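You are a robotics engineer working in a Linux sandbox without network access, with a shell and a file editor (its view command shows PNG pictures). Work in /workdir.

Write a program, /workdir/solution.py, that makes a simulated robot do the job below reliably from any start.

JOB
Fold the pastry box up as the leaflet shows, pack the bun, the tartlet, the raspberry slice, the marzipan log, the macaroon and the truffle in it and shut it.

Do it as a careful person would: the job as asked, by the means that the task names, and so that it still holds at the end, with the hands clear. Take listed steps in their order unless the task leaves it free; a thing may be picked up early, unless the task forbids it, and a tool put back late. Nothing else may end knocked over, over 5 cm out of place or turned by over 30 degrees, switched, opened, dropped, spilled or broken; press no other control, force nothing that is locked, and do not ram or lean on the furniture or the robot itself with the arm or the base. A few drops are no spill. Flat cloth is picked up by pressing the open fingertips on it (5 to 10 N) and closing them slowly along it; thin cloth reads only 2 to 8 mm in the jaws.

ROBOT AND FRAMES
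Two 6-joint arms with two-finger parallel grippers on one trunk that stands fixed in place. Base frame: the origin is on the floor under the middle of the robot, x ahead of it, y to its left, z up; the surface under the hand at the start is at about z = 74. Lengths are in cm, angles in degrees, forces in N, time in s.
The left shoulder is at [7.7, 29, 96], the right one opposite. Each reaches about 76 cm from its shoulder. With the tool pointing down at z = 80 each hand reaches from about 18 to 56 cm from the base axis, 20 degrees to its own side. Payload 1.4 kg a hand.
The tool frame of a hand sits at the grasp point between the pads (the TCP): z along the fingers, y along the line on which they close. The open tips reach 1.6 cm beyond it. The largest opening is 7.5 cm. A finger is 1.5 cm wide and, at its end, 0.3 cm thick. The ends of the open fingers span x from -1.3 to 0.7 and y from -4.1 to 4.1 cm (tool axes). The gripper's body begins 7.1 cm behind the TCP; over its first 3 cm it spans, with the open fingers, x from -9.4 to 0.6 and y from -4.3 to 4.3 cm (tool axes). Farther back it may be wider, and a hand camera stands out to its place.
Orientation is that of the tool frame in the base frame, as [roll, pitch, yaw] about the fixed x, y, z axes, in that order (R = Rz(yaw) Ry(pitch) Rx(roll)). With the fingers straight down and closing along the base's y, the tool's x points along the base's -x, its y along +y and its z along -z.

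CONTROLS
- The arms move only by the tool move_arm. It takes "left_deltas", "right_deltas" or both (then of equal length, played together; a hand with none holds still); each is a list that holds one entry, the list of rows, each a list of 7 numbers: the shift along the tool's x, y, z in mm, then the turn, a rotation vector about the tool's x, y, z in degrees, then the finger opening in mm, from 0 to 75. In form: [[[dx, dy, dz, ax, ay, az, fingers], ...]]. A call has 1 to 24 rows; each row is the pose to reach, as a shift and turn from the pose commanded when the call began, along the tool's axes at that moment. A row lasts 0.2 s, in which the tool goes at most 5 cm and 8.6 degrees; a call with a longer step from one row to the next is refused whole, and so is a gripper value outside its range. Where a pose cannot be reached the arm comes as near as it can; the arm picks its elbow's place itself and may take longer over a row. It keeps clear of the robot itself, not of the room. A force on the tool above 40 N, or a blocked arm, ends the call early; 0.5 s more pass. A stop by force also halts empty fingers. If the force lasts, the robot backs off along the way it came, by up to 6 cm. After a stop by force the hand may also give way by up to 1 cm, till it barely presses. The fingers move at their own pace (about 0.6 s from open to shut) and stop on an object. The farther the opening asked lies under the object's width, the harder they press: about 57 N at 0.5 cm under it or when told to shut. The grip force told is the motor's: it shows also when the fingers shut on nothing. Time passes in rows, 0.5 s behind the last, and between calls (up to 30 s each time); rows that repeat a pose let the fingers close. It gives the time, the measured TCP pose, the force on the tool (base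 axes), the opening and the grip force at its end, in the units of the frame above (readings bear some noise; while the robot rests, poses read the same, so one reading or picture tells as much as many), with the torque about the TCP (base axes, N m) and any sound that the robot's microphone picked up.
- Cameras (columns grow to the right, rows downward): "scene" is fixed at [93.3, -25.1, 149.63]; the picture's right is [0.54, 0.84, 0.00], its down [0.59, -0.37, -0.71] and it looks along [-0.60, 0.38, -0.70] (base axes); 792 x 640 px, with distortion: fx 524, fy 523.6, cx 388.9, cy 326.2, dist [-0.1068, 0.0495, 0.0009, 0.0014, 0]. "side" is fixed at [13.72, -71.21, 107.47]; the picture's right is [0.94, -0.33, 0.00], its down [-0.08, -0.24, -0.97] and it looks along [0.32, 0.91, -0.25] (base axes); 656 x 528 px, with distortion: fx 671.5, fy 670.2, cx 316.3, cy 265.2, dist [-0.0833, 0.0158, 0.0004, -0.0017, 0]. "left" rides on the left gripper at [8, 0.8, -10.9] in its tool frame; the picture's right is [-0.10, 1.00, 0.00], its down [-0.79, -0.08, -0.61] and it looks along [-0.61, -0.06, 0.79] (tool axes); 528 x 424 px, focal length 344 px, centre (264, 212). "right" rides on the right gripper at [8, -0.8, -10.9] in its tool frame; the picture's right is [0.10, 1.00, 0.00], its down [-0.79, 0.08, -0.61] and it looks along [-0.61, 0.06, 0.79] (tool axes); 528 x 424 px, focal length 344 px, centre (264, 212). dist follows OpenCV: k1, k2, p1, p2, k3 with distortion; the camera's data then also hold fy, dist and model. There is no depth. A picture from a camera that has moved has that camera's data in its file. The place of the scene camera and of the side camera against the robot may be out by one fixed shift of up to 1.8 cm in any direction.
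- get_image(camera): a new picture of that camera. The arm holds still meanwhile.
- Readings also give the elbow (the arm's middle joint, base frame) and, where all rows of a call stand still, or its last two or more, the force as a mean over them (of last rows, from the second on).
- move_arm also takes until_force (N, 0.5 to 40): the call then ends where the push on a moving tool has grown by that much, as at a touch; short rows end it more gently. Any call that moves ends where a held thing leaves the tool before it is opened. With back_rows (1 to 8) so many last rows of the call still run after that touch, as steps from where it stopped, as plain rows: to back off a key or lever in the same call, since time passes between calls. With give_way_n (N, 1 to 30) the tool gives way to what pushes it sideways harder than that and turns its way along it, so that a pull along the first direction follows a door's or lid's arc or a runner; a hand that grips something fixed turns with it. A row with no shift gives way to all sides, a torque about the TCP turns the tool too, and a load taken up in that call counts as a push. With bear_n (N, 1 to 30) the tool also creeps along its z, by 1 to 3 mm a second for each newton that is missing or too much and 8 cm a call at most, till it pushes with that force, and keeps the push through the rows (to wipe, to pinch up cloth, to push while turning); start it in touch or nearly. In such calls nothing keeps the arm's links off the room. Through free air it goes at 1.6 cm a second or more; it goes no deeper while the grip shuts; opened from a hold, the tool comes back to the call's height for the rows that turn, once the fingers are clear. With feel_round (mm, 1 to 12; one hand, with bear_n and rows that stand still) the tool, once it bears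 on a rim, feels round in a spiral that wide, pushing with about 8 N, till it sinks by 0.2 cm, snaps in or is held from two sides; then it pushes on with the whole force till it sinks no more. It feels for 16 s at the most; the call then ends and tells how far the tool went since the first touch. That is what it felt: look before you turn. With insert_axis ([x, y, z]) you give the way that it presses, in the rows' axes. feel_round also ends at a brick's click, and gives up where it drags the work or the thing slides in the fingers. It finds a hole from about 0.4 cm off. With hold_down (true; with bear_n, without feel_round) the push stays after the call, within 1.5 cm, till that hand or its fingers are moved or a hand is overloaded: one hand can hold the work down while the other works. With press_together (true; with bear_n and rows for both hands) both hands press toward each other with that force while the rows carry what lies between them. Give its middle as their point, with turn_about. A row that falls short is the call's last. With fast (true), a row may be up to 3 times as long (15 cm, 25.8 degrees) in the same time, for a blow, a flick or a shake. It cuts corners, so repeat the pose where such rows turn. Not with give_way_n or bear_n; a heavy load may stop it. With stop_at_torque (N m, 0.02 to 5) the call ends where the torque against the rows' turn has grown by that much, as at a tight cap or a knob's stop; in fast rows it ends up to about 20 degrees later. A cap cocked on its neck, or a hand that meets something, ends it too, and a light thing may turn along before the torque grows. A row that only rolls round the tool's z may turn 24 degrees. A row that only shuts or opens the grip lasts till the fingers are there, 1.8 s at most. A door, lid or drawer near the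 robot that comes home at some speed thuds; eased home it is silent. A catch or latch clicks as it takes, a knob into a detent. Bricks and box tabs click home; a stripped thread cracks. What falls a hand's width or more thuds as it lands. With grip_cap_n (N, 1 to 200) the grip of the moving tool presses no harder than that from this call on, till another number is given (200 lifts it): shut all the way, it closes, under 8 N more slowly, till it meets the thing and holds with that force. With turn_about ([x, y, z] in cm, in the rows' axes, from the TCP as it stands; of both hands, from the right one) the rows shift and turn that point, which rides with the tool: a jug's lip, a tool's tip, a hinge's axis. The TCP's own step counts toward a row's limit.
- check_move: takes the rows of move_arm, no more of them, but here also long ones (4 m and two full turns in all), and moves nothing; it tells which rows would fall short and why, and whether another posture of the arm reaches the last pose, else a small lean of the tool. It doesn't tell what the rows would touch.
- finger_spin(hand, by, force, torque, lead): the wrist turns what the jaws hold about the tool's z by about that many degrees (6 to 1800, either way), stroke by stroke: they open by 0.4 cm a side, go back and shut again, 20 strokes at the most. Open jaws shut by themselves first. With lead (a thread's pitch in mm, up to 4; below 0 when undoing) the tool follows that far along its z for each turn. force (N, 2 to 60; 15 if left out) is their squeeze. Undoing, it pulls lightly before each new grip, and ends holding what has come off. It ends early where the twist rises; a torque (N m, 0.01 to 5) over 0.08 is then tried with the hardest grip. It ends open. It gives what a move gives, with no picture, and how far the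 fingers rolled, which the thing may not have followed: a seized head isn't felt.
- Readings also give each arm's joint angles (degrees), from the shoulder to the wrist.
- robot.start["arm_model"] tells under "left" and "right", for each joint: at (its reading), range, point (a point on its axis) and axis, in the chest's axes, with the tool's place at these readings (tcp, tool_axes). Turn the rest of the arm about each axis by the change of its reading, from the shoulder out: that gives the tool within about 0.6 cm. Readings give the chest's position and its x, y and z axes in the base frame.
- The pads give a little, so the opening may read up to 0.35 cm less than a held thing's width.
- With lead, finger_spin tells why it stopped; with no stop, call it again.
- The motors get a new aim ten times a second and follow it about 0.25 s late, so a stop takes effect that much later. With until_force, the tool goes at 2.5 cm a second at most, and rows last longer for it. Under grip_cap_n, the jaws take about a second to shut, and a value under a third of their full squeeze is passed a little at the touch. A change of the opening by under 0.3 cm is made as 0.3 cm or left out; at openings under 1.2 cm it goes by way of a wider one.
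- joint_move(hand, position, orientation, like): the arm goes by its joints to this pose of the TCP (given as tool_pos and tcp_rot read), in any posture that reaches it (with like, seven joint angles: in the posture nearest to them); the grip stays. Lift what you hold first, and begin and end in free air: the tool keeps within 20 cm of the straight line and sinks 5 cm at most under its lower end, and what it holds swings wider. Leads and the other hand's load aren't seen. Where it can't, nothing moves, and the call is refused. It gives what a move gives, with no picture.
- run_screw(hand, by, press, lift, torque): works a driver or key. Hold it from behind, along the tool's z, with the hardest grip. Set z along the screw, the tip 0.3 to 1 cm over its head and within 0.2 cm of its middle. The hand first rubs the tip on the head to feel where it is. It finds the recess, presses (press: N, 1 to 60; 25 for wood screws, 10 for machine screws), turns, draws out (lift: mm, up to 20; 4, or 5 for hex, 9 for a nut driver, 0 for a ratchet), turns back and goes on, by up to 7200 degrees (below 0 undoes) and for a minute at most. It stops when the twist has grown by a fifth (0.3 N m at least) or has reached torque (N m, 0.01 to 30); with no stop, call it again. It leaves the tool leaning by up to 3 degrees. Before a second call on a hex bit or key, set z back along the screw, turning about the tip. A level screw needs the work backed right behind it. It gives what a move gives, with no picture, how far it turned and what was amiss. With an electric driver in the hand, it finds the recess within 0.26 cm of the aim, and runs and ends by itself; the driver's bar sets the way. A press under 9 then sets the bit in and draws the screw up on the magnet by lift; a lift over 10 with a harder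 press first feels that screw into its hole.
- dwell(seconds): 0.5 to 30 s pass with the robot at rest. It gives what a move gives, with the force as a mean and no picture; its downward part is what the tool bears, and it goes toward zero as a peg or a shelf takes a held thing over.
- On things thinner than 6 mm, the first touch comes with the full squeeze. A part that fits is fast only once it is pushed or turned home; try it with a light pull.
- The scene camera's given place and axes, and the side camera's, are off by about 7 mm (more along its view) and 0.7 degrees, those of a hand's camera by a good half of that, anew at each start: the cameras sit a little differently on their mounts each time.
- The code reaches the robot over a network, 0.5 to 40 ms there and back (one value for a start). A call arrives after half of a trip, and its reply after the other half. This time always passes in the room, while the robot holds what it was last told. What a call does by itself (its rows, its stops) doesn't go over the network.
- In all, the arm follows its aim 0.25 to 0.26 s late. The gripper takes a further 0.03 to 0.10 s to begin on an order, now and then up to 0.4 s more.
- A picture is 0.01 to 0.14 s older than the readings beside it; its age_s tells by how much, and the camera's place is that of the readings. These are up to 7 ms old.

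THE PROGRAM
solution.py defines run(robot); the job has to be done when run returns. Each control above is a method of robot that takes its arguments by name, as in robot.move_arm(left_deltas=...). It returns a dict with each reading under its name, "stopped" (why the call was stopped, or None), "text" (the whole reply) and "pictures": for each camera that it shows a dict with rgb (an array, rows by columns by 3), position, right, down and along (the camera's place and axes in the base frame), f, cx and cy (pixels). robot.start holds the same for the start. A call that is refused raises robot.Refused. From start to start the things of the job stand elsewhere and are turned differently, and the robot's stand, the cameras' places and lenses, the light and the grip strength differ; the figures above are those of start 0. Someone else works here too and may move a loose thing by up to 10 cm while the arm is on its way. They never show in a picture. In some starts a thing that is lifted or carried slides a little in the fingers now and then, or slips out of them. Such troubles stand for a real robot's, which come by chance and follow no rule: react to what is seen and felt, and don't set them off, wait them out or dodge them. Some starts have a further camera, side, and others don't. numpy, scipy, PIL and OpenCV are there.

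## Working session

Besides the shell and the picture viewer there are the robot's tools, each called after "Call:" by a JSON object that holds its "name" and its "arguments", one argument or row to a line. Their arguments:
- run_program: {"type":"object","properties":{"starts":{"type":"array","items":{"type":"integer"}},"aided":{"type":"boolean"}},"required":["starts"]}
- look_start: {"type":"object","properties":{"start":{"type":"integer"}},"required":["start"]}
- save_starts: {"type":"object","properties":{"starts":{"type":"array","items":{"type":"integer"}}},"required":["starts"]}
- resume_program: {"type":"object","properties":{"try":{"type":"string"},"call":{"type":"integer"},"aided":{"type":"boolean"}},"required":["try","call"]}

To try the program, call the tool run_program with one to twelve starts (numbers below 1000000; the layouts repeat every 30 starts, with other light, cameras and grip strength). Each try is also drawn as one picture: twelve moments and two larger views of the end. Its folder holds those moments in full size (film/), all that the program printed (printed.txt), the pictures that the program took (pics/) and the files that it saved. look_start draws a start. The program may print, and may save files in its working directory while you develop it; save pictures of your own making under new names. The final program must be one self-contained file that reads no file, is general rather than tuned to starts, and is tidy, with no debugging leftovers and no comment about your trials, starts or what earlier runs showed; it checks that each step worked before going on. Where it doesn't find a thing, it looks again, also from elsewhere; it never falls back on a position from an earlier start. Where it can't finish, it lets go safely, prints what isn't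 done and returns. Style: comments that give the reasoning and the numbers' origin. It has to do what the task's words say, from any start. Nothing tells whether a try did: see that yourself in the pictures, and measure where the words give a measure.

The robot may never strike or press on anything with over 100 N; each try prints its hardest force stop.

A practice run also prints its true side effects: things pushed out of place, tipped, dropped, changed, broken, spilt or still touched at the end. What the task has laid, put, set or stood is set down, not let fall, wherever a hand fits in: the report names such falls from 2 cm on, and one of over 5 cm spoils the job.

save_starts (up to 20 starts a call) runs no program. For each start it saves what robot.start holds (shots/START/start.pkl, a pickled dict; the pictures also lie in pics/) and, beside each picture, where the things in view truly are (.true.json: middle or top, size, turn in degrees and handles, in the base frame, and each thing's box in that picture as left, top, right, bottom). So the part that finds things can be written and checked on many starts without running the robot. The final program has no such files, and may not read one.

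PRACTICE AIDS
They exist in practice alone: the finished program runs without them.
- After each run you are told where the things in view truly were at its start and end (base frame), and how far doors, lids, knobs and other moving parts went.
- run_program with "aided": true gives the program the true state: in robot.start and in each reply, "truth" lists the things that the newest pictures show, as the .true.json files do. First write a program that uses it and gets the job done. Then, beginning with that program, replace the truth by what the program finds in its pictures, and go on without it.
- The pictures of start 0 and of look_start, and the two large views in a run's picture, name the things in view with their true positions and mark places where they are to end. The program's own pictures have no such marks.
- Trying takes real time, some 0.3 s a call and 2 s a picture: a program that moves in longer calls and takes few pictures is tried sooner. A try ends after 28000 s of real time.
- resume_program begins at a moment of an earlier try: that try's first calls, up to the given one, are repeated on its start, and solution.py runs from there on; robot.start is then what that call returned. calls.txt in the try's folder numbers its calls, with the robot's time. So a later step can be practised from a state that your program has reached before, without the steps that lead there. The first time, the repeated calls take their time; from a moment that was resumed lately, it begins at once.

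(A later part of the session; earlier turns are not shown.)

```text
truly, at the start (base frame, cm): pastry box middle [33.6, 20.1, 74.1], turned -109.0 degrees; bun middle [32.1, -15.8, 75.8], turned -20.0 degrees; pastry box inside top [33.8, 20.0, 74.3], turned -109.0 degrees; tartlet middle [41.1, -19.1, 75.6], turned -20.0 degrees; raspberry slice middle [29.2, -23.7, 75.7], turned -20.0 degrees; marzipan log middle [38.2, -27.0, 75.9], turned -20.0 degrees; macaroon middle [26.3, -31.7, 75.9], turned -20.0 degrees; truffle middle [35.3, -35.0, 75.9], turned -20.0 degrees; pastry box right side middle [29.9, 9.1, 74.1], turned to 0.0 degrees (shut 90.0, open 0.0); pastry box right front ear middle [19.7, 12.6, 74.1], turned to -0.0 degrees (shut 90.0, open 0.0); pastry box right back ear middle [39.9, 5.8, 74.1], turned to 0.0 degrees (shut 90.0, open 0.0); pastry board middle [33.7, -25.4, 74.4], turned -20.0 degrees; pastry box front wall middle [23.6, 23.5, 74.1], turned to -0.0 degrees (shut 90.0, open 0.0); pastry box back wall middle [43.6, 16.7, 74.1], turned to -0.0 degrees (shut 90.0, open 0.0); pastry box wall top middle [21.0, 24.3, 74.1], turned to -0.0 degrees (shut 90.0, open 0.0); pastry box right lid wing middle [50.1, 3.4, 74.1], turned to 0.0 degrees (shut 90.0, open 0.0)
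truly, at the end (base frame, cm): pastry box middle [34.9, 39.4, 74.2], turned 4.0 degrees; bun middle [32.1, -15.8, 75.8], turned -20.0 degrees; pastry box inside top [34.9, 39.6, 74.3], turned 4.0 degrees; tartlet middle [41.1, -19.1, 75.6], turned -20.0 degrees; raspberry slice middle [29.2, -23.7, 75.7], turned -20.0 degrees; marzipan log middle [38.2, -27.0, 75.9], turned -20.0 degrees; macaroon middle [26.3, -31.7, 75.9], turned -20.0 degrees; truffle middle [35.3, -35.0, 75.9], turned -20.0 degrees; pastry box right front ear middle [45.1, 29.3, 76.5], turned to -0.9 degrees (shut 90.0, open 0.0); pastry box front wall middle [35.6, 28.8, 74.2], turned to -0.0 degrees (shut 90.0, open 0.0); pastry box wall top middle [35.8, 26.1, 74.2], turned to -0.0 degrees (shut 90.0, open 0.0); pastry box inner wall middle [36.0, 23.4, 74.2], turned to -0.0 degrees (shut 90.0, open 0.0); pastry box right side middle [44.4, 40.0, 76.6], turned to 82.3 degrees (shut 90.0, open 0.0); pastry box left front ear middle [26.1, 28.0, 76.5], turned to -0.9 degrees (shut 90.0, open 0.0); pastry box left side middle [25.4, 38.8, 76.5], turned to 81.4 degrees (shut 90.0, open 0.0); pastry box right back ear middle [43.7, 50.5, 76.5], turned to -1.1 degrees (shut 90.0, open 0.0)
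truly, parts that move: pastry box right side turns from 90 (shut) to 0 (open) degrees: 0 at the start, 0 to 139.1 on the way, 82.3 at the end; pastry box right front ear turns from 90 (shut) to 0 (open) degrees: -0 at the start, -6.7 to -0 on the way, -0.9 at the end; pastry box right back ear turns from 90 (shut) to 0 (open) degrees: 0 at the start, -6.8 to 0.1 on the way, -1.1 at the end; pastry box front wall turns from 90 (shut) to 0 (open) degrees: -0 at the start, -0 to 1.1 on the way, -0 at the end; pastry box back wall turns from 90 (shut) to 0 (open) degrees: -0 at the start, -1.2 to 2.5 on the way, -0.1 at the end; pastry box wall top turns from 90 (shut) to 0 (open) degrees: -0 at the start, -0 to -0 on the way, -0 at the end; pastry box right lid wing turns from 90 (shut) to 0 (open) degrees: 0 at the start, 0 to 0.1 on the way, 0.1 at the end; pastry box inner wall turns from 90 (shut) to 0 (open) degrees: -0 at the start, -0 to -0 on the way, -0 at the end

start 2021: the program ran to its end; ended at 1877 s after 771 calls; force stops 0; side effects: none; picture: runs/096_start2021/film.png
truly, at the start (base frame, cm): pastry box middle [29.8, 14.9, 74.1], turned -24.0 degrees; bun middle [31.8, -38.0, 75.8], turned 140.0 degrees; pastry box inside top [29.9, 15.1, 74.3], turned -24.0 degrees; tartlet middle [24.4, -31.7, 75.6], turned 140.0 degrees; raspberry slice middle [37.3, -31.5, 75.7], turned 140.0 degrees; marzipan log middle [29.9, -25.3, 75.9], turned 140.0 degrees; macaroon middle [42.8, -25.0, 75.9], turned 140.0 degrees; truffle middle [35.5, -18.8, 75.9], turned 140.0 degrees; pastry box inner wall middle [23.2, 0.3, 74.1], turned to -0.0 degrees (shut 90.0, open 0.0); pastry box wall top middle [24.3, 2.8, 74.1], turned to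 -0.0 degrees (shut 90.0, open 0.0); pastry box front wall middle [25.5, 5.3, 74.1], turned to -0.0 degrees (shut 90.0, open 0.0); pastry box right front ear middle [35.9, 0.4, 74.1], turned to -0.0 degrees (shut 90.0, open 0.0); pastry board middle [33.6, -28.4, 74.4], turned 140.0 degrees; pastry box left front ear middle [14.9, 9.9, 74.1], turned to -0.0 degrees (shut 90.0, open 0.0); pastry box right side middle [40.4, 10.2, 74.1], turned to 0.0 degrees (shut 90.0, open 0.0); pastry box left side middle [19.3, 19.7, 74.1], turned to 0.0 degrees (shut 90.0, open 0.0)
truly, at the end (base frame, cm): pastry box middle [34.6, 17.4, 74.1], turned 0.0 degrees; bun middle [30.6, 20.2, 75.3], turned -81.0 degrees; pastry box inside top [34.6, 17.6, 74.3], turned 0.0 degrees; raspberry slice middle [35.6, 14.1, 75.2], turned -93.0 degrees; marzipan log middle [35.7, 21.1, 75.4], turned -101.0 degrees; macaroon middle [39.6, 19.7, 75.4], turned -146.0 degrees; truffle middle [39.9, 14.1, 75.4], turned -152.0 degrees; pastry box lid middle [34.6, 18.1, 78.8], turned to 93.8 degrees (shut 90.0, open 0.0); pastry box wall top middle [34.5, 9.5, 79.0], turned to 81.2 degrees (shut 90.0, open 0.0); pastry box back wall middle [34.6, 25.6, 76.6], turned to 87.5 degrees (shut 90.0, open 0.0); pastry box right lid wing middle [43.2, 17.8, 76.9], turned to 91.4 degrees (shut 90.0, open 0.0); pastry box right back ear middle [41.1, 25.2, 76.5], turned to 89.4 degrees (shut 90.0, open 0.0); pastry box left lid wing middle [25.9, 17.9, 76.9], turned to 89.8 degrees (shut 90.0, open 0.0); pastry box left back ear middle [28.2, 25.3, 76.6], turned to 89.4 degrees (shut 90.0, open 0.0); pastry box right side middle [43.7, 17.3, 76.6], turned to 90.0 degrees (shut 90.0, open 0.0); pastry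 box lid flap middle [34.5, 10.4, 76.6], turned to 85.9 degrees (shut 90.0, open 0.0)
truly, parts that move: pastry box inner wall turns from 90 (shut) to 0 (open) degrees: -0 at the start, -3 to 108.9 on the way, 97.9 at the end; pastry box wall top turns from 90 (shut) to 0 (open) degrees: -0 at the start, -0.3 to 105.8 on the way, 81.2 at the end; pastry box front wall turns from 90 (shut) to 0 (open) degrees: -0 at the start, -3.1 to 90.8 on the way, 89.5 at the end; pastry box right front ear turns from 90 (shut) to 0 (open) degrees: -0 at the start, -7.9 to 149.5 on the way, 89.6 at the end; pastry box left front ear turns from 90 (shut) to 0 (open) degrees: -0 at the start, -5.2 to 149 on the way, 89.6 at the end; pastry box right side turns from 90 (shut) to 0 (open) degrees: 0 at the start, 0 to 139.9 on the way, 90 at the end; pastry box left side turns from 90 (shut) to 0 (open) degrees: 0 at the start, 0 to 138.1 on the way, 89.5 at the end; pastry box back wall turns from 90 (shut) to 0 (open) degrees: -0 at the start, -0.6 to 90.6 on the way, 87.5 at the end

start 2022: the program ran to its end; ended at 2075 s after 849 calls; force stops 1, the hardest at 40 N; side effects: none; picture: runs/096_start2022/film.png
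truly, at the start (base frame, cm): pastry box middle [40.7, 25.4, 74.1], turned -108.0 degrees; bun middle [37.6, -19.6, 75.8], turned 166.0 degrees; pastry box inside top [40.8, 25.3, 74.3], turned -108.0 degrees; tartlet middle [28.3, -17.3, 75.6], turned 166.0 degrees; raspberry slice middle [39.7, -11.4, 75.7], turned 166.0 degrees; marzipan log middle [30.4, -9.0, 75.9], turned 166.0 degrees; macaroon middle [41.8, -3.2, 75.9], turned 166.0 degrees; truffle middle [32.5, -0.8, 75.9], turned 166.0 degrees; pastry board middle [35.0, -10.2, 74.4], turned 166.0 degrees; pastry box right front ear middle [26.9, 17.6, 74.1], turned to -0.0 degrees (shut 90.0, open 0.0); pastry box right side middle [37.2, 14.3, 74.1], turned to 0.0 degrees (shut 90.0, open 0.0); pastry box front wall middle [30.6, 28.6, 74.1], turned to -0.0 degrees (shut 90.0, open 0.0); pastry box wall top middle [28.0, 29.4, 74.1], turned to -0.0 degrees (shut 90.0, open 0.0); pastry box right back ear middle [47.2, 11.2, 74.1], turned to 0.0 degrees (shut 90.0, open 0.0); pastry box inner wall middle [25.4, 30.2, 74.1], turned to 0.0 degrees (shut 90.0, open 0.0); pastry box back wall middle [50.8, 22.1, 74.1], turned to -0.0 degrees (shut 90.0, open 0.0)
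truly, at the end (base frame, cm): pastry box middle [35.8, 16.4, 74.1], turned -2.0 degrees; bun middle [31.9, 19.9, 75.3], turned -127.0 degrees; pastry box inside top [35.8, 16.6, 74.3], turned -2.0 degrees; raspberry slice middle [36.9, 13.3, 75.2], turned -95.0 degrees; marzipan log middle [36.9, 19.8, 75.4], turned -103.0 degrees; macaroon middle [41.2, 18.1, 75.4], turned -148.0 degrees; truffle middle [41.1, 12.9, 75.4], turned -160.0 degrees; pastry box back wall middle [36.0, 24.7, 76.6], turned to 87.5 degrees (shut 90.0, open 0.0); pastry box right back ear middle [42.5, 24.0, 76.6], turned to 89.5 degrees (shut 90.0, open 0.0); pastry box left back ear middle [29.6, 24.4, 76.6], turned to 89.4 degrees (shut 90.0, open 0.0); pastry box lid middle [35.8, 17.1, 78.8], turned to 93.7 degrees (shut 90.0, open 0.0); pastry box right lid wing middle [44.6, 16.6, 76.9], turned to 88.3 degrees (shut 90.0, open 0.0); pastry box left lid wing middle [27.1, 17.1, 76.9], turned to 90.4 degrees (shut 90.0, open 0.0); pastry box right side middle [45.0, 16.1, 76.6], turned to 89.6 degrees (shut 90.0, open 0.0); pastry box left side middle [26.6, 16.7, 76.6], turned to 89.5 degrees (shut 90.0, open 0.0); pastry box wall top middle [35.6, 8.6, 79.0], turned to 81.3 degrees (shut 90.0, open 0.0)
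truly, parts that move: pastry box right front ear turns from 90 (shut) to 0 (open) degrees: -0 at the start, -6.4 to 149.8 on the way, 89.6 at the end; pastry box right side turns from 90 (shut) to 0 (open) degrees: 0 at the start, 0 to 138.9 on the way, 89.6 at the end; pastry box front wall turns from 90 (shut) to 0 (open) degrees: -0 at the start, -1.8 to 90.7 on the way, 89.5 at the end; pastry box wall top turns from 90 (shut) to 0 (open) degrees: -0 at the start, -0.2 to 108 on the way, 81.3 at the end; pastry box right back ear turns from 90 (shut) to 0 (open) degrees: 0 at the start, -6.6 to 152.2 on the way, 89.5 at the end; pastry box inner wall turns from 90 (shut) to 0 (open) degrees: 0 at the start, -3.4 to 110.2 on the way, 97.7 at the end; pastry box back wall turns from 90 (shut) to 0 (open) degrees: -0 at the start, -1.1 to 90.6 on the way, 87.5 at the end; pastry box left front ear turns from 90 (shut) to 0 (open) degrees: -0 at the start, -1.2 to 148.1 on the way, 89.6 at the end

start 2023: the program ran to its end; ended at 2255 s after 934 calls; force stops 0; side effects: none; picture: runs/096_start2023/film.png
truly, at the start (base frame, cm): pastry box middle [45.7, 24.9, 74.1], turned -1.0 degrees; bun middle [53.2, -25.6, 75.8], turned 120.0 degrees; pastry box inside top [45.7, 25.0, 74.3], turned -1.0 degrees; tartlet middle [48.4, -17.3, 75.6], turned 120.0 degrees; raspberry slice middle [60.6, -21.3, 75.7], turned 120.0 degrees; marzipan log middle [55.7, -13.0, 75.9], turned 120.0 degrees; macaroon middle [67.9, -17.0, 75.9], turned 120.0 degrees; truffle middle [63.1, -8.7, 75.9], turned 120.0 degrees; pastry box left front ear middle [33.9, 14.4, 74.1], turned to -0.0 degrees (shut 90.0, open 0.0); pastry box inner wall middle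 [45.3, 8.9, 74.1], turned to -0.0 degrees (shut 90.0, open 0.0); pastry box wall top middle [45.3, 11.5, 74.1], turned to -0.0 degrees (shut 90.0, open 0.0); pastry box front wall middle [45.4, 14.3, 74.1], turned to -0.0 degrees (shut 90.0, open 0.0); pastry box left side middle [34.1, 25.2, 74.1], turned to 0.0 degrees (shut 90.0, open 0.0); pastry board middle [58.2, -17.1, 74.4], turned 120.0 degrees; pastry box left back ear middle [34.4, 35.7, 74.1], turned to 0.0 degrees (shut 90.0, open 0.0); pastry box right front ear middle [57.0, 13.8, 74.1], turned to -0.0 degrees (shut 90.0, open 0.0)
truly, at the end (base frame, cm): pastry box middle [35.9, 16.8, 74.1], turned 2.0 degrees; bun middle [31.8, 19.4, 75.3], turned -159.0 degrees; pastry box inside top [35.9, 17.0, 74.3], turned 2.0 degrees; tartlet middle [32.1, 13.3, 75.1], turned -170.0 degrees; raspberry slice middle [37.0, 13.4, 75.2], turned -91.0 degrees; marzipan log middle [36.5, 20.1, 75.4], turned -98.0 degrees; macaroon middle [40.9, 18.6, 75.4], turned -161.0 degrees; truffle middle [41.3, 12.0, 75.4], turned -172.0 degrees; pastry box back wall middle [35.7, 25.1, 76.6], turned to 87.4 degrees (shut 90.0, open 0.0); pastry box right back ear middle [42.1, 24.8, 76.6], turned to 89.5 degrees (shut 90.0, open 0.0); pastry box left back ear middle [29.2, 24.4, 76.6], turned to 89.4 degrees (shut 90.0, open 0.0); pastry box lid middle [35.9, 17.5, 78.9], turned to 92.7 degrees (shut 90.0, open 0.0); pastry box right lid wing middle [44.6, 17.5, 77.1], turned to 88.9 degrees (shut 90.0, open 0.0); pastry box right side middle [45.1, 17.1, 76.6], turned to 89.6 degrees (shut 90.0, open 0.0); pastry box left lid wing middle [27.2, 16.9, 77.1], turned to 89.8 degrees (shut 90.0, open 0.0); pastry box left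 side middle [26.8, 16.5, 76.6], turned to 89.5 degrees (shut 90.0, open 0.0)
truly, parts that move: pastry box left front ear turns from 90 (shut) to 0 (open) degrees: -0 at the start, -2.3 to 149.3 on the way, 89.6 at the end; pastry box inner wall turns from 90 (shut) to 0 (open) degrees: -0 at the start, -3.1 to 109.9 on the way, 97.9 at the end; pastry box wall top turns from 90 (shut) to 0 (open) degrees: -0 at the start, -0.2 to 106.4 on the way, 81.2 at the end; pastry box front wall turns from 90 (shut) to 0 (open) degrees: -0 at the start, -2.1 to 90.7 on the way, 89.5 at the end; pastry box left side turns from 90 (shut) to 0 (open) degrees: 0 at the start, 0 to 136.1 on the way, 89.5 at the end; pastry box left back ear turns from 90 (shut) to 0 (open) degrees: 0 at the start, -2.4 to 151.2 on the way, 89.4 at the end; pastry box right front ear turns from 90 (shut) to 0 (open) degrees: -0 at the start, -9.5 to 149 on the way, 89.6 at the end; pastry box back wall turns from 90 (shut) to 0 (open) degrees: -0 at the start, -0.7 to 90.5 on the way, 87.4 at the end

start 2024: the program ran to its end; ended at 1918 s after 788 calls; force stops 0; side effects: none; picture: runs/096_start2024/film.png
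truly, at the start (base frame, cm): pastry box middle [41.2, 24.8, 74.1], turned -86.0 degrees; bun middle [27.3, 1.1, 75.8], turned 9.0 degrees; pastry box inside top [41.3, 24.8, 74.3], turned -86.0 degrees; tartlet middle [36.8, 2.5, 75.6], turned 9.0 degrees; raspberry slice middle [28.6, -7.3, 75.7], turned 9.0 degrees; marzipan log middle [38.1, -5.9, 75.9], turned 9.0 degrees; macaroon middle [29.8, -15.7, 75.9], turned 9.0 degrees; truffle middle [39.3, -14.3, 75.9], turned 9.0 degrees; pastry board middle [33.3, -6.6, 74.4], turned 9.0 degrees; pastry box right front ear middle [31.3, 12.5, 74.1], turned to -0.0 degrees (shut 90.0, open 0.0); pastry box wall top middle [27.9, 23.8, 74.1], turned to -0.0 degrees (shut 90.0, open 0.0); pastry box front wall middle [30.6, 24.0, 74.1], turned to -0.0 degrees (shut 90.0, open 0.0); pastry box inner wall middle [25.2, 23.6, 74.1], turned to 0.0 degrees (shut 90.0, open 0.0); pastry box right side middle [42.0, 13.3, 74.1], turned to 0.0 degrees (shut 90.0, open 0.0); pastry box left front ear middle [29.6, 35.6, 74.1], turned to -0.0 degrees (shut 90.0, open 0.0); pastry box right back ear middle [52.5, 14.1, 74.1], turned to 0.0 degrees (shut 90.0, open 0.0)
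truly, at the end (base frame, cm): pastry box middle [32.9, 16.7, 74.1], turned -1.0 degrees; bun middle [28.8, 19.7, 75.3], turned 37.0 degrees; pastry box inside top [32.9, 16.8, 74.3], turned -1.0 degrees; tartlet middle [28.7, 13.5, 75.1], turned 47.0 degrees; raspberry slice middle [33.8, 13.6, 75.2], turned 89.0 degrees; marzipan log middle [33.7, 20.1, 75.4], turned 90.0 degrees; truffle middle [38.4, 13.3, 75.4], turned 78.0 degrees; pastry box back wall middle [33.0, 24.9, 76.6], turned to 87.4 degrees (shut 90.0, open 0.0); pastry box right back ear middle [39.5, 24.5, 76.6], turned to 89.5 degrees (shut 90.0, open 0.0); pastry box left back ear middle [26.5, 24.6, 76.6], turned to 89.5 degrees (shut 90.0, open 0.0); pastry box lid middle [32.9, 17.4, 78.9], turned to 93.3 degrees (shut 90.0, open 0.0); pastry box right lid wing middle [41.6, 17.0, 77.0], turned to 89.7 degrees (shut 90.0, open 0.0); pastry box left lid wing middle [24.2, 17.2, 77.0], turned to 88.5 degrees (shut 90.0, open 0.0); pastry box right side middle [42.1, 16.6, 76.6], turned to 89.5 degrees (shut 90.0, open 0.0); pastry box left side middle [23.7, 16.8, 76.6], turned to 89.9 degrees (shut 90.0, open 0.0); pastry box wall top middle [32.8, 8.8, 79.0], turned to 81.2 degrees (shut 90.0, open 0.0)
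truly, parts that move: pastry box right front ear turns from 90 (shut) to 0 (open) degrees: -0 at the start, -6.1 to 149.3 on the way, 89.6 at the end; pastry box wall top turns from 90 (shut) to 0 (open) degrees: -0 at the start, -0.2 to 107.5 on the way, 81.2 at the end; pastry box front wall turns from 90 (shut) to 0 (open) degrees: -0 at the start, -2.4 to 90.8 on the way, 89.5 at the end; pastry box inner wall turns from 90 (shut) to 0 (open) degrees: 0 at the start, -3.1 to 108.9 on the way, 97.8 at the end; pastry box right side turns from 90 (shut) to 0 (open) degrees: 0 at the start, 0 to 138.7 on the way, 89.5 at the end; pastry box left front ear turns from 90 (shut) to 0 (open) degrees: -0 at the start, -6.6 to 148.7 on the way, 89.6 at the end; pastry box right back ear turns from 90 (shut) to 0 (open) degrees: 0 at the start, -6.3 to 152.2 on the way, 89.5 at the end; pastry box left side turns from 90 (shut) to 0 (open) degrees: 0 at the start, 0 to 139 on the way, 89.9 at the end

start 2025: the program ran to its end; ended at 1955 s after 827 calls; force stops 0; side effects: none; picture: runs/096_start2025/film.png
truly, at the start (base frame, cm): pastry box middle [45.1, 24.0, 74.1], turned -93.0 degrees; bun middle [65.6, -10.1, 75.8], turned -114.0 degrees; pastry box inside top [45.3, 24.0, 74.3], turned -93.0 degrees; tartlet middle [61.8, -18.9, 75.6], turned -114.0 degrees; raspberry slice middle [57.9, -6.7, 75.7], turned -114.0 degrees; marzipan log middle [54.0, -15.5, 75.9], turned -114.0 degrees; macaroon middle [50.1, -3.3, 75.9], turned -114.0 degrees; truffle middle [46.2, -12.1, 75.9], turned -114.0 degrees; pastry box front wall middle [34.6, 24.5, 74.1], turned to -0.0 degrees (shut 90.0, open 0.0); pastry box right front ear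 middle [33.8, 12.9, 74.1], turned to -0.0 degrees (shut 90.0, open 0.0); pastry box wall top middle [31.8, 24.6, 74.1], turned to -0.0 degrees (shut 90.0, open 0.0); pastry box inner wall middle [29.1, 24.7, 74.1], turned to 0.0 degrees (shut 90.0, open 0.0); pastry box right side middle [44.6, 12.4, 74.1], turned to 0.0 degrees (shut 90.0, open 0.0); pastry box left front ear middle [35.0, 36.0, 74.1], turned to -0.0 degrees (shut 90.0, open 0.0); pastry box left side middle [45.7, 35.5, 74.1], turned to 0.0 degrees (shut 90.0, open 0.0); pastry board middle [55.9, -11.1, 74.4], turned -114.0 degrees
truly, at the end (base frame, cm): pastry box middle [35.5, 15.4, 74.1], turned -3.0 degrees; bun middle [31.6, 18.4, 75.3], turned -37.0 degrees; pastry box inside top [35.5, 15.6, 74.3], turned -3.0 degrees; tartlet middle [31.2, 12.3, 75.1], turned -37.0 degrees; raspberry slice middle [36.3, 12.1, 75.2], turned -94.0 degrees; marzipan log middle [36.5, 18.9, 75.4], turned -103.0 degrees; macaroon middle [40.8, 16.9, 75.4], turned -60.0 degrees; truffle middle [40.7, 11.7, 75.4], turned -49.0 degrees; pastry box back wall middle [36.0, 23.7, 76.6], turned to 87.4 degrees (shut 90.0, open 0.0); pastry box left back ear middle [29.5, 23.6, 76.6], turned to 89.4 degrees (shut 90.0, open 0.0); pastry box right back ear middle [42.4, 22.9, 76.6], turned to 89.4 degrees (shut 90.0, open 0.0); pastry box lid middle [35.5, 16.1, 78.9], turned to 92.6 degrees (shut 90.0, open 0.0); pastry box left lid wing middle [26.9, 16.3, 77.1], turned to 91.1 degrees (shut 90.0, open 0.0); pastry box right lid wing middle [44.1, 15.4, 77.1], turned to 92.5 degrees (shut 90.0, open 0.0); pastry box left side middle [26.4, 15.9, 76.6], turned to 89.5 degrees (shut 90.0, open 0.0); pastry box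 right side middle [44.7, 14.9, 76.6], turned to 89.8 degrees (shut 90.0, open 0.0)
truly, parts that move: pastry box front wall turns from 90 (shut) to 0 (open) degrees: -0 at the start, -2.9 to 91.3 on the way, 89.5 at the end; pastry box right front ear turns from 90 (shut) to 0 (open) degrees: -0 at the start, -11 to 149.7 on the way, 89.6 at the end; pastry box wall top turns from 90 (shut) to 0 (open) degrees: -0 at the start, -0.2 to 107.9 on the way, 81.1 at the end; pastry box inner wall turns from 90 (shut) to 0 (open) degrees: 0 at the start, -3.8 to 110 on the way, 98 at the end; pastry box right side turns from 90 (shut) to 0 (open) degrees: 0 at the start, 0 to 139.8 on the way, 89.8 at the end; pastry box left front ear turns from 90 (shut) to 0 (open) degrees: -0 at the start, -1.9 to 148.5 on the way, 89.6 at the end; pastry box left side turns from 90 (shut) to 0 (open) degrees: 0 at the start, 0 to 135.8 on the way, 89.5 at the end; pastry box back wall turns from 90 (shut) to 0 (open) degrees: -0 at the start, -0.3 to 90.5 on the way, 87.4 at the end
```

```bash
cd /workdir && ls runs | tail -30 && wc -l src/*.py && python dev/sum.py 096 | head -80
```

```text
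088_start1023
088_start1025
088_start1030
088_start1040
088_start1041
088_start1042
088_start1045
088_start1046
088_start1047
088_start1048
088_start1049
089_start1021
090_start1021
091_start1021
092_start1021
093_start1021
094_start1021
095_start77
096_start2010
096_start2012
096_start2014
096_start2016
096_start2017
096_start2018
096_start2019
096_start2021
096_start2022
096_start2023
096_start2024
096_start2025
    73 src/00_head.py
   271 src/10_arm.py
   146 src/20_model.py
   268 src/30_vision.py
    87 src/40_calibrate.py
    66 src/45_ground.py
    84 src/50_plan.py
   514 src/55_fold.py
   182 src/60_pastry.py
   129 src/65_pack.py
   472 src/70_job.py
    26 src/80_run.py
  2318 total
#### 096_start2010 
 [bearings 26] 26:pinch →rS=5; 47:pinch →rS=17; 67:pinch →rS=24; 87:overfold →rS=57; 102:slide(40,23,28) →; 115:pinch →lS=18; 135:overfold →lS=58; 150:overfold →lS=82; 164:overfold →rS=85; 
 [sides 179] 179:slide(39,23,-1) →; 
 [rcal 211] →rFE=95/88,rBE=92,lFE=89,lBE=91; 
 [ears 260] 261:scoop →T=47,rFE=95/88 ERR0.5,0.0,-0.4; 287:overfold →T=63,rFE=95/88; 
 [hook 302] 302:slide(37,22,-1) →rFE=95/88; 321:lift →F=24,T=62,I=-0,rFE=95/88; 341:raise →F=46,T=62,I=0,rFE=95/88; 362:lock click →F=91,T=72/80,I=101; 
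 [front 396] 396:slide(39,22,-3) →; 408:pinch !40N! →lW=0; 424:pinch →lW=21; 444:overfold →lW=56; 458:overfold →lW=77; 471:flatten →lW=91; 485:slide(37,22,1) →; 498:pinch →rW=6; 518:pinch →rW=15; 539:pinch →rW=24/29; 560:overfold →rW=55; 575:overfold →rW=82; 590:flatten →rW=93; 
 [wings 604] 604:pinch →LF=17; 623:overfold →LF=62/57; 636:overfold →LF=82; 
 [flap 650] 650:slide(35,16,3) → ERR0.5,-0.1,-0.2; 671:lift →B=18,L=-0; 692:raise →B=42,L=8 ERR0.5,-0.3,-0.5; 
 [back 710] 720 bun e0.7,-0.2; pick e0.8,-0.2 o4.4; 737 bun in ; 739 tar ; pick  o4.8; 756 tar in ; 758 ras e0.7,-0.1; pick e0.7,-0.3 o2.9; BOX MOVED; → ERR0.5,-0.2,-0.4; 788 ras e0.7,0.1; pick e0.7,-0.2 o2.7; 805 ras in ; 807 mar ; pick  o2.5; 825 mar in ; 827 mac e0.8,-0.2; pick e0.7,0.2 o3.6; 844 mac in ; 846 tru ; pick  o3.1; 863 tru in ; 
 [pack 865] 865:shut →B=94/87,L=84/93; 
 [shut 893] END 893 None
#### 096_start2012 
 [bearings 25] 25:pinch →lS=14; 45:pinch →lS=23; 65:overfold →lS=57; 78:slide(31,12,-65) →; 90:pinch →rS=17; 110:pinch →rS=23; 131:overfold →rS=56; 146:overfold →rS=82; 161:slide(40,21,20) →; 175:overfold →lS=80; 
 [sides 188] 188:slide(37,22,-2) →; 
 [rcal 220] →rFE=94/89,rBE=90,lFE=87,lBE=92; 
 [ears 268] 269:scoop →T=47; 294:overfold →T=64; 
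 [hook 309] 314:lift →F=26,T=59,I=-3; 333:raise →F=46,T=59,I=-2; 352:lock !40N! →F=47/52,T=67,I=29; 382:lock click →F=94,T=47/80,I=-6/99,rS=82/89,lS=80/89 ERR0.8,-0.1,0.5 s0.67; 424:lock →F=91,T=74/80,I=99; 464:lock →F=92,T=74/81,I=100; 495:lock →F=91,T=74/82,I=100; 526:lock →F=93,T=78,I=104/97; 557:lock →F=91,T=76/82,I=101; 588:lock →F=91,T=73/82,I=100; 619:lock →F=92,T=79,I=104/97; !the box seems to have been moved! →F=91,T=73/82,I=99; 
!! GiveUp the front wall isn't locked END 653 None
#### 096_start2014 
 [bearings 25] 25:pinch →lS=3; 45:pinch →lS=21; 66:overfold →lS=64/57; 80:pinch →rS=18,lS=64/57; 100:overfold →rS=57,lS=64/57; 114:overfold →rS=83,lS=64/57; 128:overfold →lS=82; 
 [sides 142] 142:slide(37,25,-0) →; 157:slide(38,25,-3) →; 
 [rcal 188] →rFE=93,rBE=91,lFE=88,lBE=91; 
 [ears 235] 235:slide(34,25,-6) →; 249:scoop →T=44; 276:overfold →T=63; 
 [hook 291] 291:slide(36,22,2) →; 309:lift →F=21,T=64,I=2; 328:raise →F=46,T=62,I=0; 348:lock click →F=91,T=73/81,I=100; 
 [front 375] 375:slide(38,22,-4) →; 386:pinch →lW=20; 407:overfold →lW=56; 421:overfold →lW=77; 435:flatten →lW=91; 448:slide(37,22,-0) →; 461:pinch →rW=8; 481:pinch →rW=17; 502:pinch →rW=22; 522:overfold →rW=56; 536:overfold →rW=82; 551:flatten →rW=90; 
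 [wings 566] 566:pinch →LF=14; 586:pinch →LF=26/31; 604:overfold →LF=60; 617:overfold →LF=81; 
 [flap 630] 630:slide(34,16,-3) →; 649:lift →B=18,L=-0; 670:raise →B=44,L=6; 
 [back 687] 701 bun e-0.9,-1.0; !the fingers missed the bun! 712 bun e-1.2,-0.8; !the fingers missed the bun! 723 bun e-0.9,-1.2; !the fingers missed the bun! 734 bun e-1.2,-1.0; !the fingers missed the bun! 745 bun e-1.7,-1.8 z1.0 tilt13; !the bun seems to have been moved! 751 bun e-1.9,-1.4 z1.0 tilt13; !the fingers missed the bun! 762 bun e-1.0,-1.3; !the fingers missed the bun! 
!! GiveUp the bun won't go into the box END 771 1919.8
#### 096_start2016 
 [bearings 25] 25:pinch →lS=18; 45:overfold →lS=37; 59:overfold →lS=82; 73:pinch →rS=17; 94:pinch →rS=26; 115:overfold →rS=83; 
 [sides 130] 130:slide(37,23,-0) →; 
 [rcal 164] →rFE=95/88,rBE=91,lFE=86,lBE=91; 
 [ears 211] 212:scoop →T=42,rFE=95/88; 236:overfold →T=62,rFE=95/88; 
 [hook 251] 251:slide(37,21,-1) →rFE=95/88; 269:lift →F=22,T=62,I=-0,rFE=95/88; 288:raise →F=46,T=60,I=0,rFE=95/88; 308:lock click →F=92,T=74/81,I=98; 
 [front 341] 341:slide(38,22,-6) →; 354:pinch →lW=17/23; 375:overfold →lW=49/55; 389:overfold →lW=75; 403:flatten →lW=89; 417:slide(38,21,1) →; 429:pinch !BLOCKED! →rW=14; 449:pinch →rW=22/27; 470:overfold →rW=57; 485:overfold →rW=84; 500:flatten →rW=94; 
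 [wings 515] 515:pinch →LF=16/21; 535:pinch →LF=27/35; 554:overfold →LF=60; 566:overfold →LF=83; 
 [flap 580] 580:slide(33,16,-2) →; 601:lift →B=19,L=-1; 622:raise →B=46,L=4; 
 [back 639] 643 bun e-1.0,-0.1; pick e-1.1,-0.4 o4.4; 661 bun in ; 663 tar e-1.0,-0.7; pick e-1.1,-0.2 o4.8; 682 tar in ; 685 ras e-1.1,-0.7; pick e-1.1,-0.3 o2.9; 702 ras in ; 704 mar e-0.7,-0.6; pick e-1.0,0.0 o2.5; 722 mar in ; 724 mac e-0.9,-0.6; pick e-1.0,-0.4 o3.5; 741 mac in ; 743 tru ; pick  o3.1; 761 tru in ; 
 [pack 763] 763:shut →B=94/87,L=83/93 ERR0.0,0.5,-0.3; 
 [shut 791] END 791 None
#### 096_start2017 
 [bearings 25] 25:pinch →rS=18; 45:overfold →rS=58; 60:slide(39,19,24) →; 73:pinch →lS=16; 93:pinch !40N! →lS=17; 109:overfold →lS=54; 122:overfold →lS=80; 135:slide(36,20,1) →; 148:overfold →rS=83; 
 [sides 163] 
 [rcal 184] →rFE=94/88,rBE=91,lFE=87,lBE=91; 
 [ears 232] 233:scoop →T=46; 260:overfold →T=63,rFE=94/88; 
 [hook 275] 279:lift →F=23,T=60,I=4,rFE=94/88; 299:raise →F=47,T=61,I=-0; 320:lock click →F=91,T=74/80,I=100; 
 [front 358] 358:slide(36,25,-10) →; 370:pinch →lW=19/24; 391:overfold →lW=53; 405:overfold →lW=77; 419:flatten →lW=92; 433:slide(36,22,-1) →; 446:pinch →rW=17; 467:overfold →rW=53; 481:overfold →rW=80; 496:flatten →rW=91; 
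 [wings 510] 510:pinch →LF=20; 530:overfold →LF=59; 543:overfold →LF=82; 
 [flap 556] 556:slide(35,18,0) →; 573:lift →B=18,L=1; 594:raise →B=44,L=5; 
 [back 613] 618 bun ; pick  o4.4; 635 bun in ; 637 tar ; pick  o4.8; BOX MOVED; →; 664 tar ; pick  o4.8; 680 tar in ; 683 ras ; pick  o2.8; 701 ras in ; 703 mar ; pick  o2.5; 721 mar in ; 723 mac ; pick  o3.5; 739 mac in ; 741 tru ; pick  o3.1; 757 tru in ; 
 [pack 759] 759:shut →B=93/87,L=83/93; 
 [shut 787] END 787 None
#### 096_start2018 
 [bearings 25] 25:pinch →lS=18; 44:overfold →lS=56; 58:pinch →rS=16; 78:pinch !40N! →rS=17; 94:pinch →rS=27; 115:overfold →rS=83; 129:overfold →lS=82; 
 [sides 142] 142:slide(37,28,5) →; 
 [rcal 178] →rFE=89,rBE=91,lFE=90,lBE=91; 
 [ears 226] 227:scoop →T=46; 252:overfold →T=64; 
 [hook 266] 266:slide(36,22,3) →; 283:lift →F=24,T=60,I=-2; 302:raise →F=46,T=60,I=-1; 323:lock click →F=91,T=72/81,I=101; 
 [front 356] 356:slide(32,16,-17) →; 370:pinch →lW=20; 390:overfold →lW=56; 403:overfold →lW=80; 416:flatten →lW=91; 430:slide(35,23,4) →; 443:pinch →rW=16; 464:pinch →rW=24; 485:overfold →rW=56; 499:overfold →rW=80; 514:flatten →rW=91; 
 [wings 529] 529:slide(37,22,1) →; 541:pinch →LF=19; 560:overfold →LF=58; 573:overfold →LF=81; 
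 [flap 586] 586:slide(35,17,2) →; 605:lift →B=18,L=1; 626:raise →B=43,L=6; 
 [back 644] 648 bun ; pick  o4.4; 664 bun in ; 666 tar e-0.3,-0.8; pick  o4.8; 682 tar in ; 685 ras ; pick  o2.7; 701 ras in ; 703 mar e-0.4,-0.8; pick  o2.5; 719 mar in ; 721 mac ; pick  o3.6; 737 mac in ; 739 tru ; pick  o3.1; 756 tru in ; 
 [pack 758] 758:shut →B=94/87,L=80/93,LF=81/87; 
 [shut 785] END 785 None
#### 096_start2019 
 [bearings 26] 26:pinch →rS=17; 46:pinch →rS=25; 67:overfold →rS=58; 82:slide(31,14,-85) →; 96:pinch →lS=19; 116:overfold →lS=57; 130:overfold →lS=82; 143:overfold →rS=83 ERR0.5,-0.2,-0.7; 
 [sides 158] (plan-0.33) 158:slide(35,41,4) →; (plan-0.25) !cal right! →; !cal right! →; !cal right! →; 
!! GiveUp the right hand can't make out the box END 192 None
#### 096_start2021 
 [bearings 26] 26:pinch →rS=15; 47:pinch →rS=21; 67:overfold →rS=59; 82:slide(40,19,20) →; 96:pinch →lS=19; 116:overfold →lS=58; 129:overfold →lS=82; 143:slide(37,22,1) →; 156:overfold →rS=85; 
 [sides 171] 
 [rcal 190] →rFE=96/89,rBE=91,lFE=87,lBE=91; 
 [ears 236] 237:scoop →T=42,rFE=96/88; 262:overfold →T=62,rFE=96/88; 
 [hook 277] 282:lift →F=21,T=66,I=0,rFE=96/88; 301:raise →F=41,T=64,I=-0,rFE=96/88; 321:lock click →F=92,T=72/81,I=99; 
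 [front 353] 353:slide(39,22,-5) →; 365:pinch →lW=19; 385:overfold →lW=55; 399:overfold →lW=78; 412:flatten →lW=91; 426:slide(37,22,-1) →; 440:pinch →rW=12; 460:pinch →rW=18; 481:overfold →rW=55; 496:overfold →rW=83; 511:flatten →rW=91; 
 [wings 526] 526:pinch →LF=20; 546:overfold →LF=59 ERR-0.5,0.2,-0.2; 558:overfold →LF=81; 
 [flap 572] 572:slide(33,18,-2) →; 590:lift →B=17,L=1; 610:raise →B=42,L=7; 
 [back 628] 632 bun e-1.1,-0.2; pick e-0.8,-0.1 o4.5; 649 bun in ; 651 tar e-1.0,-0.3; pick e-0.8,-0.4 o4.8; 667 tar in ; 670 ras e-1.0,-0.5; pick e-0.7,-0.2 o2.7; 687 ras in ; 689 mar e-0.9,-0.6; pick e-0.8,0.2 a16 o2.5; 705 mar in ; 708 mac e-0.8,-0.4; pick e-0.8,-0.5 o3.6; 723 mac in ; 725 tru e-0.8,-0.3; pick e-0.7,-0.3 o3.1; 741 tru in ; 
```

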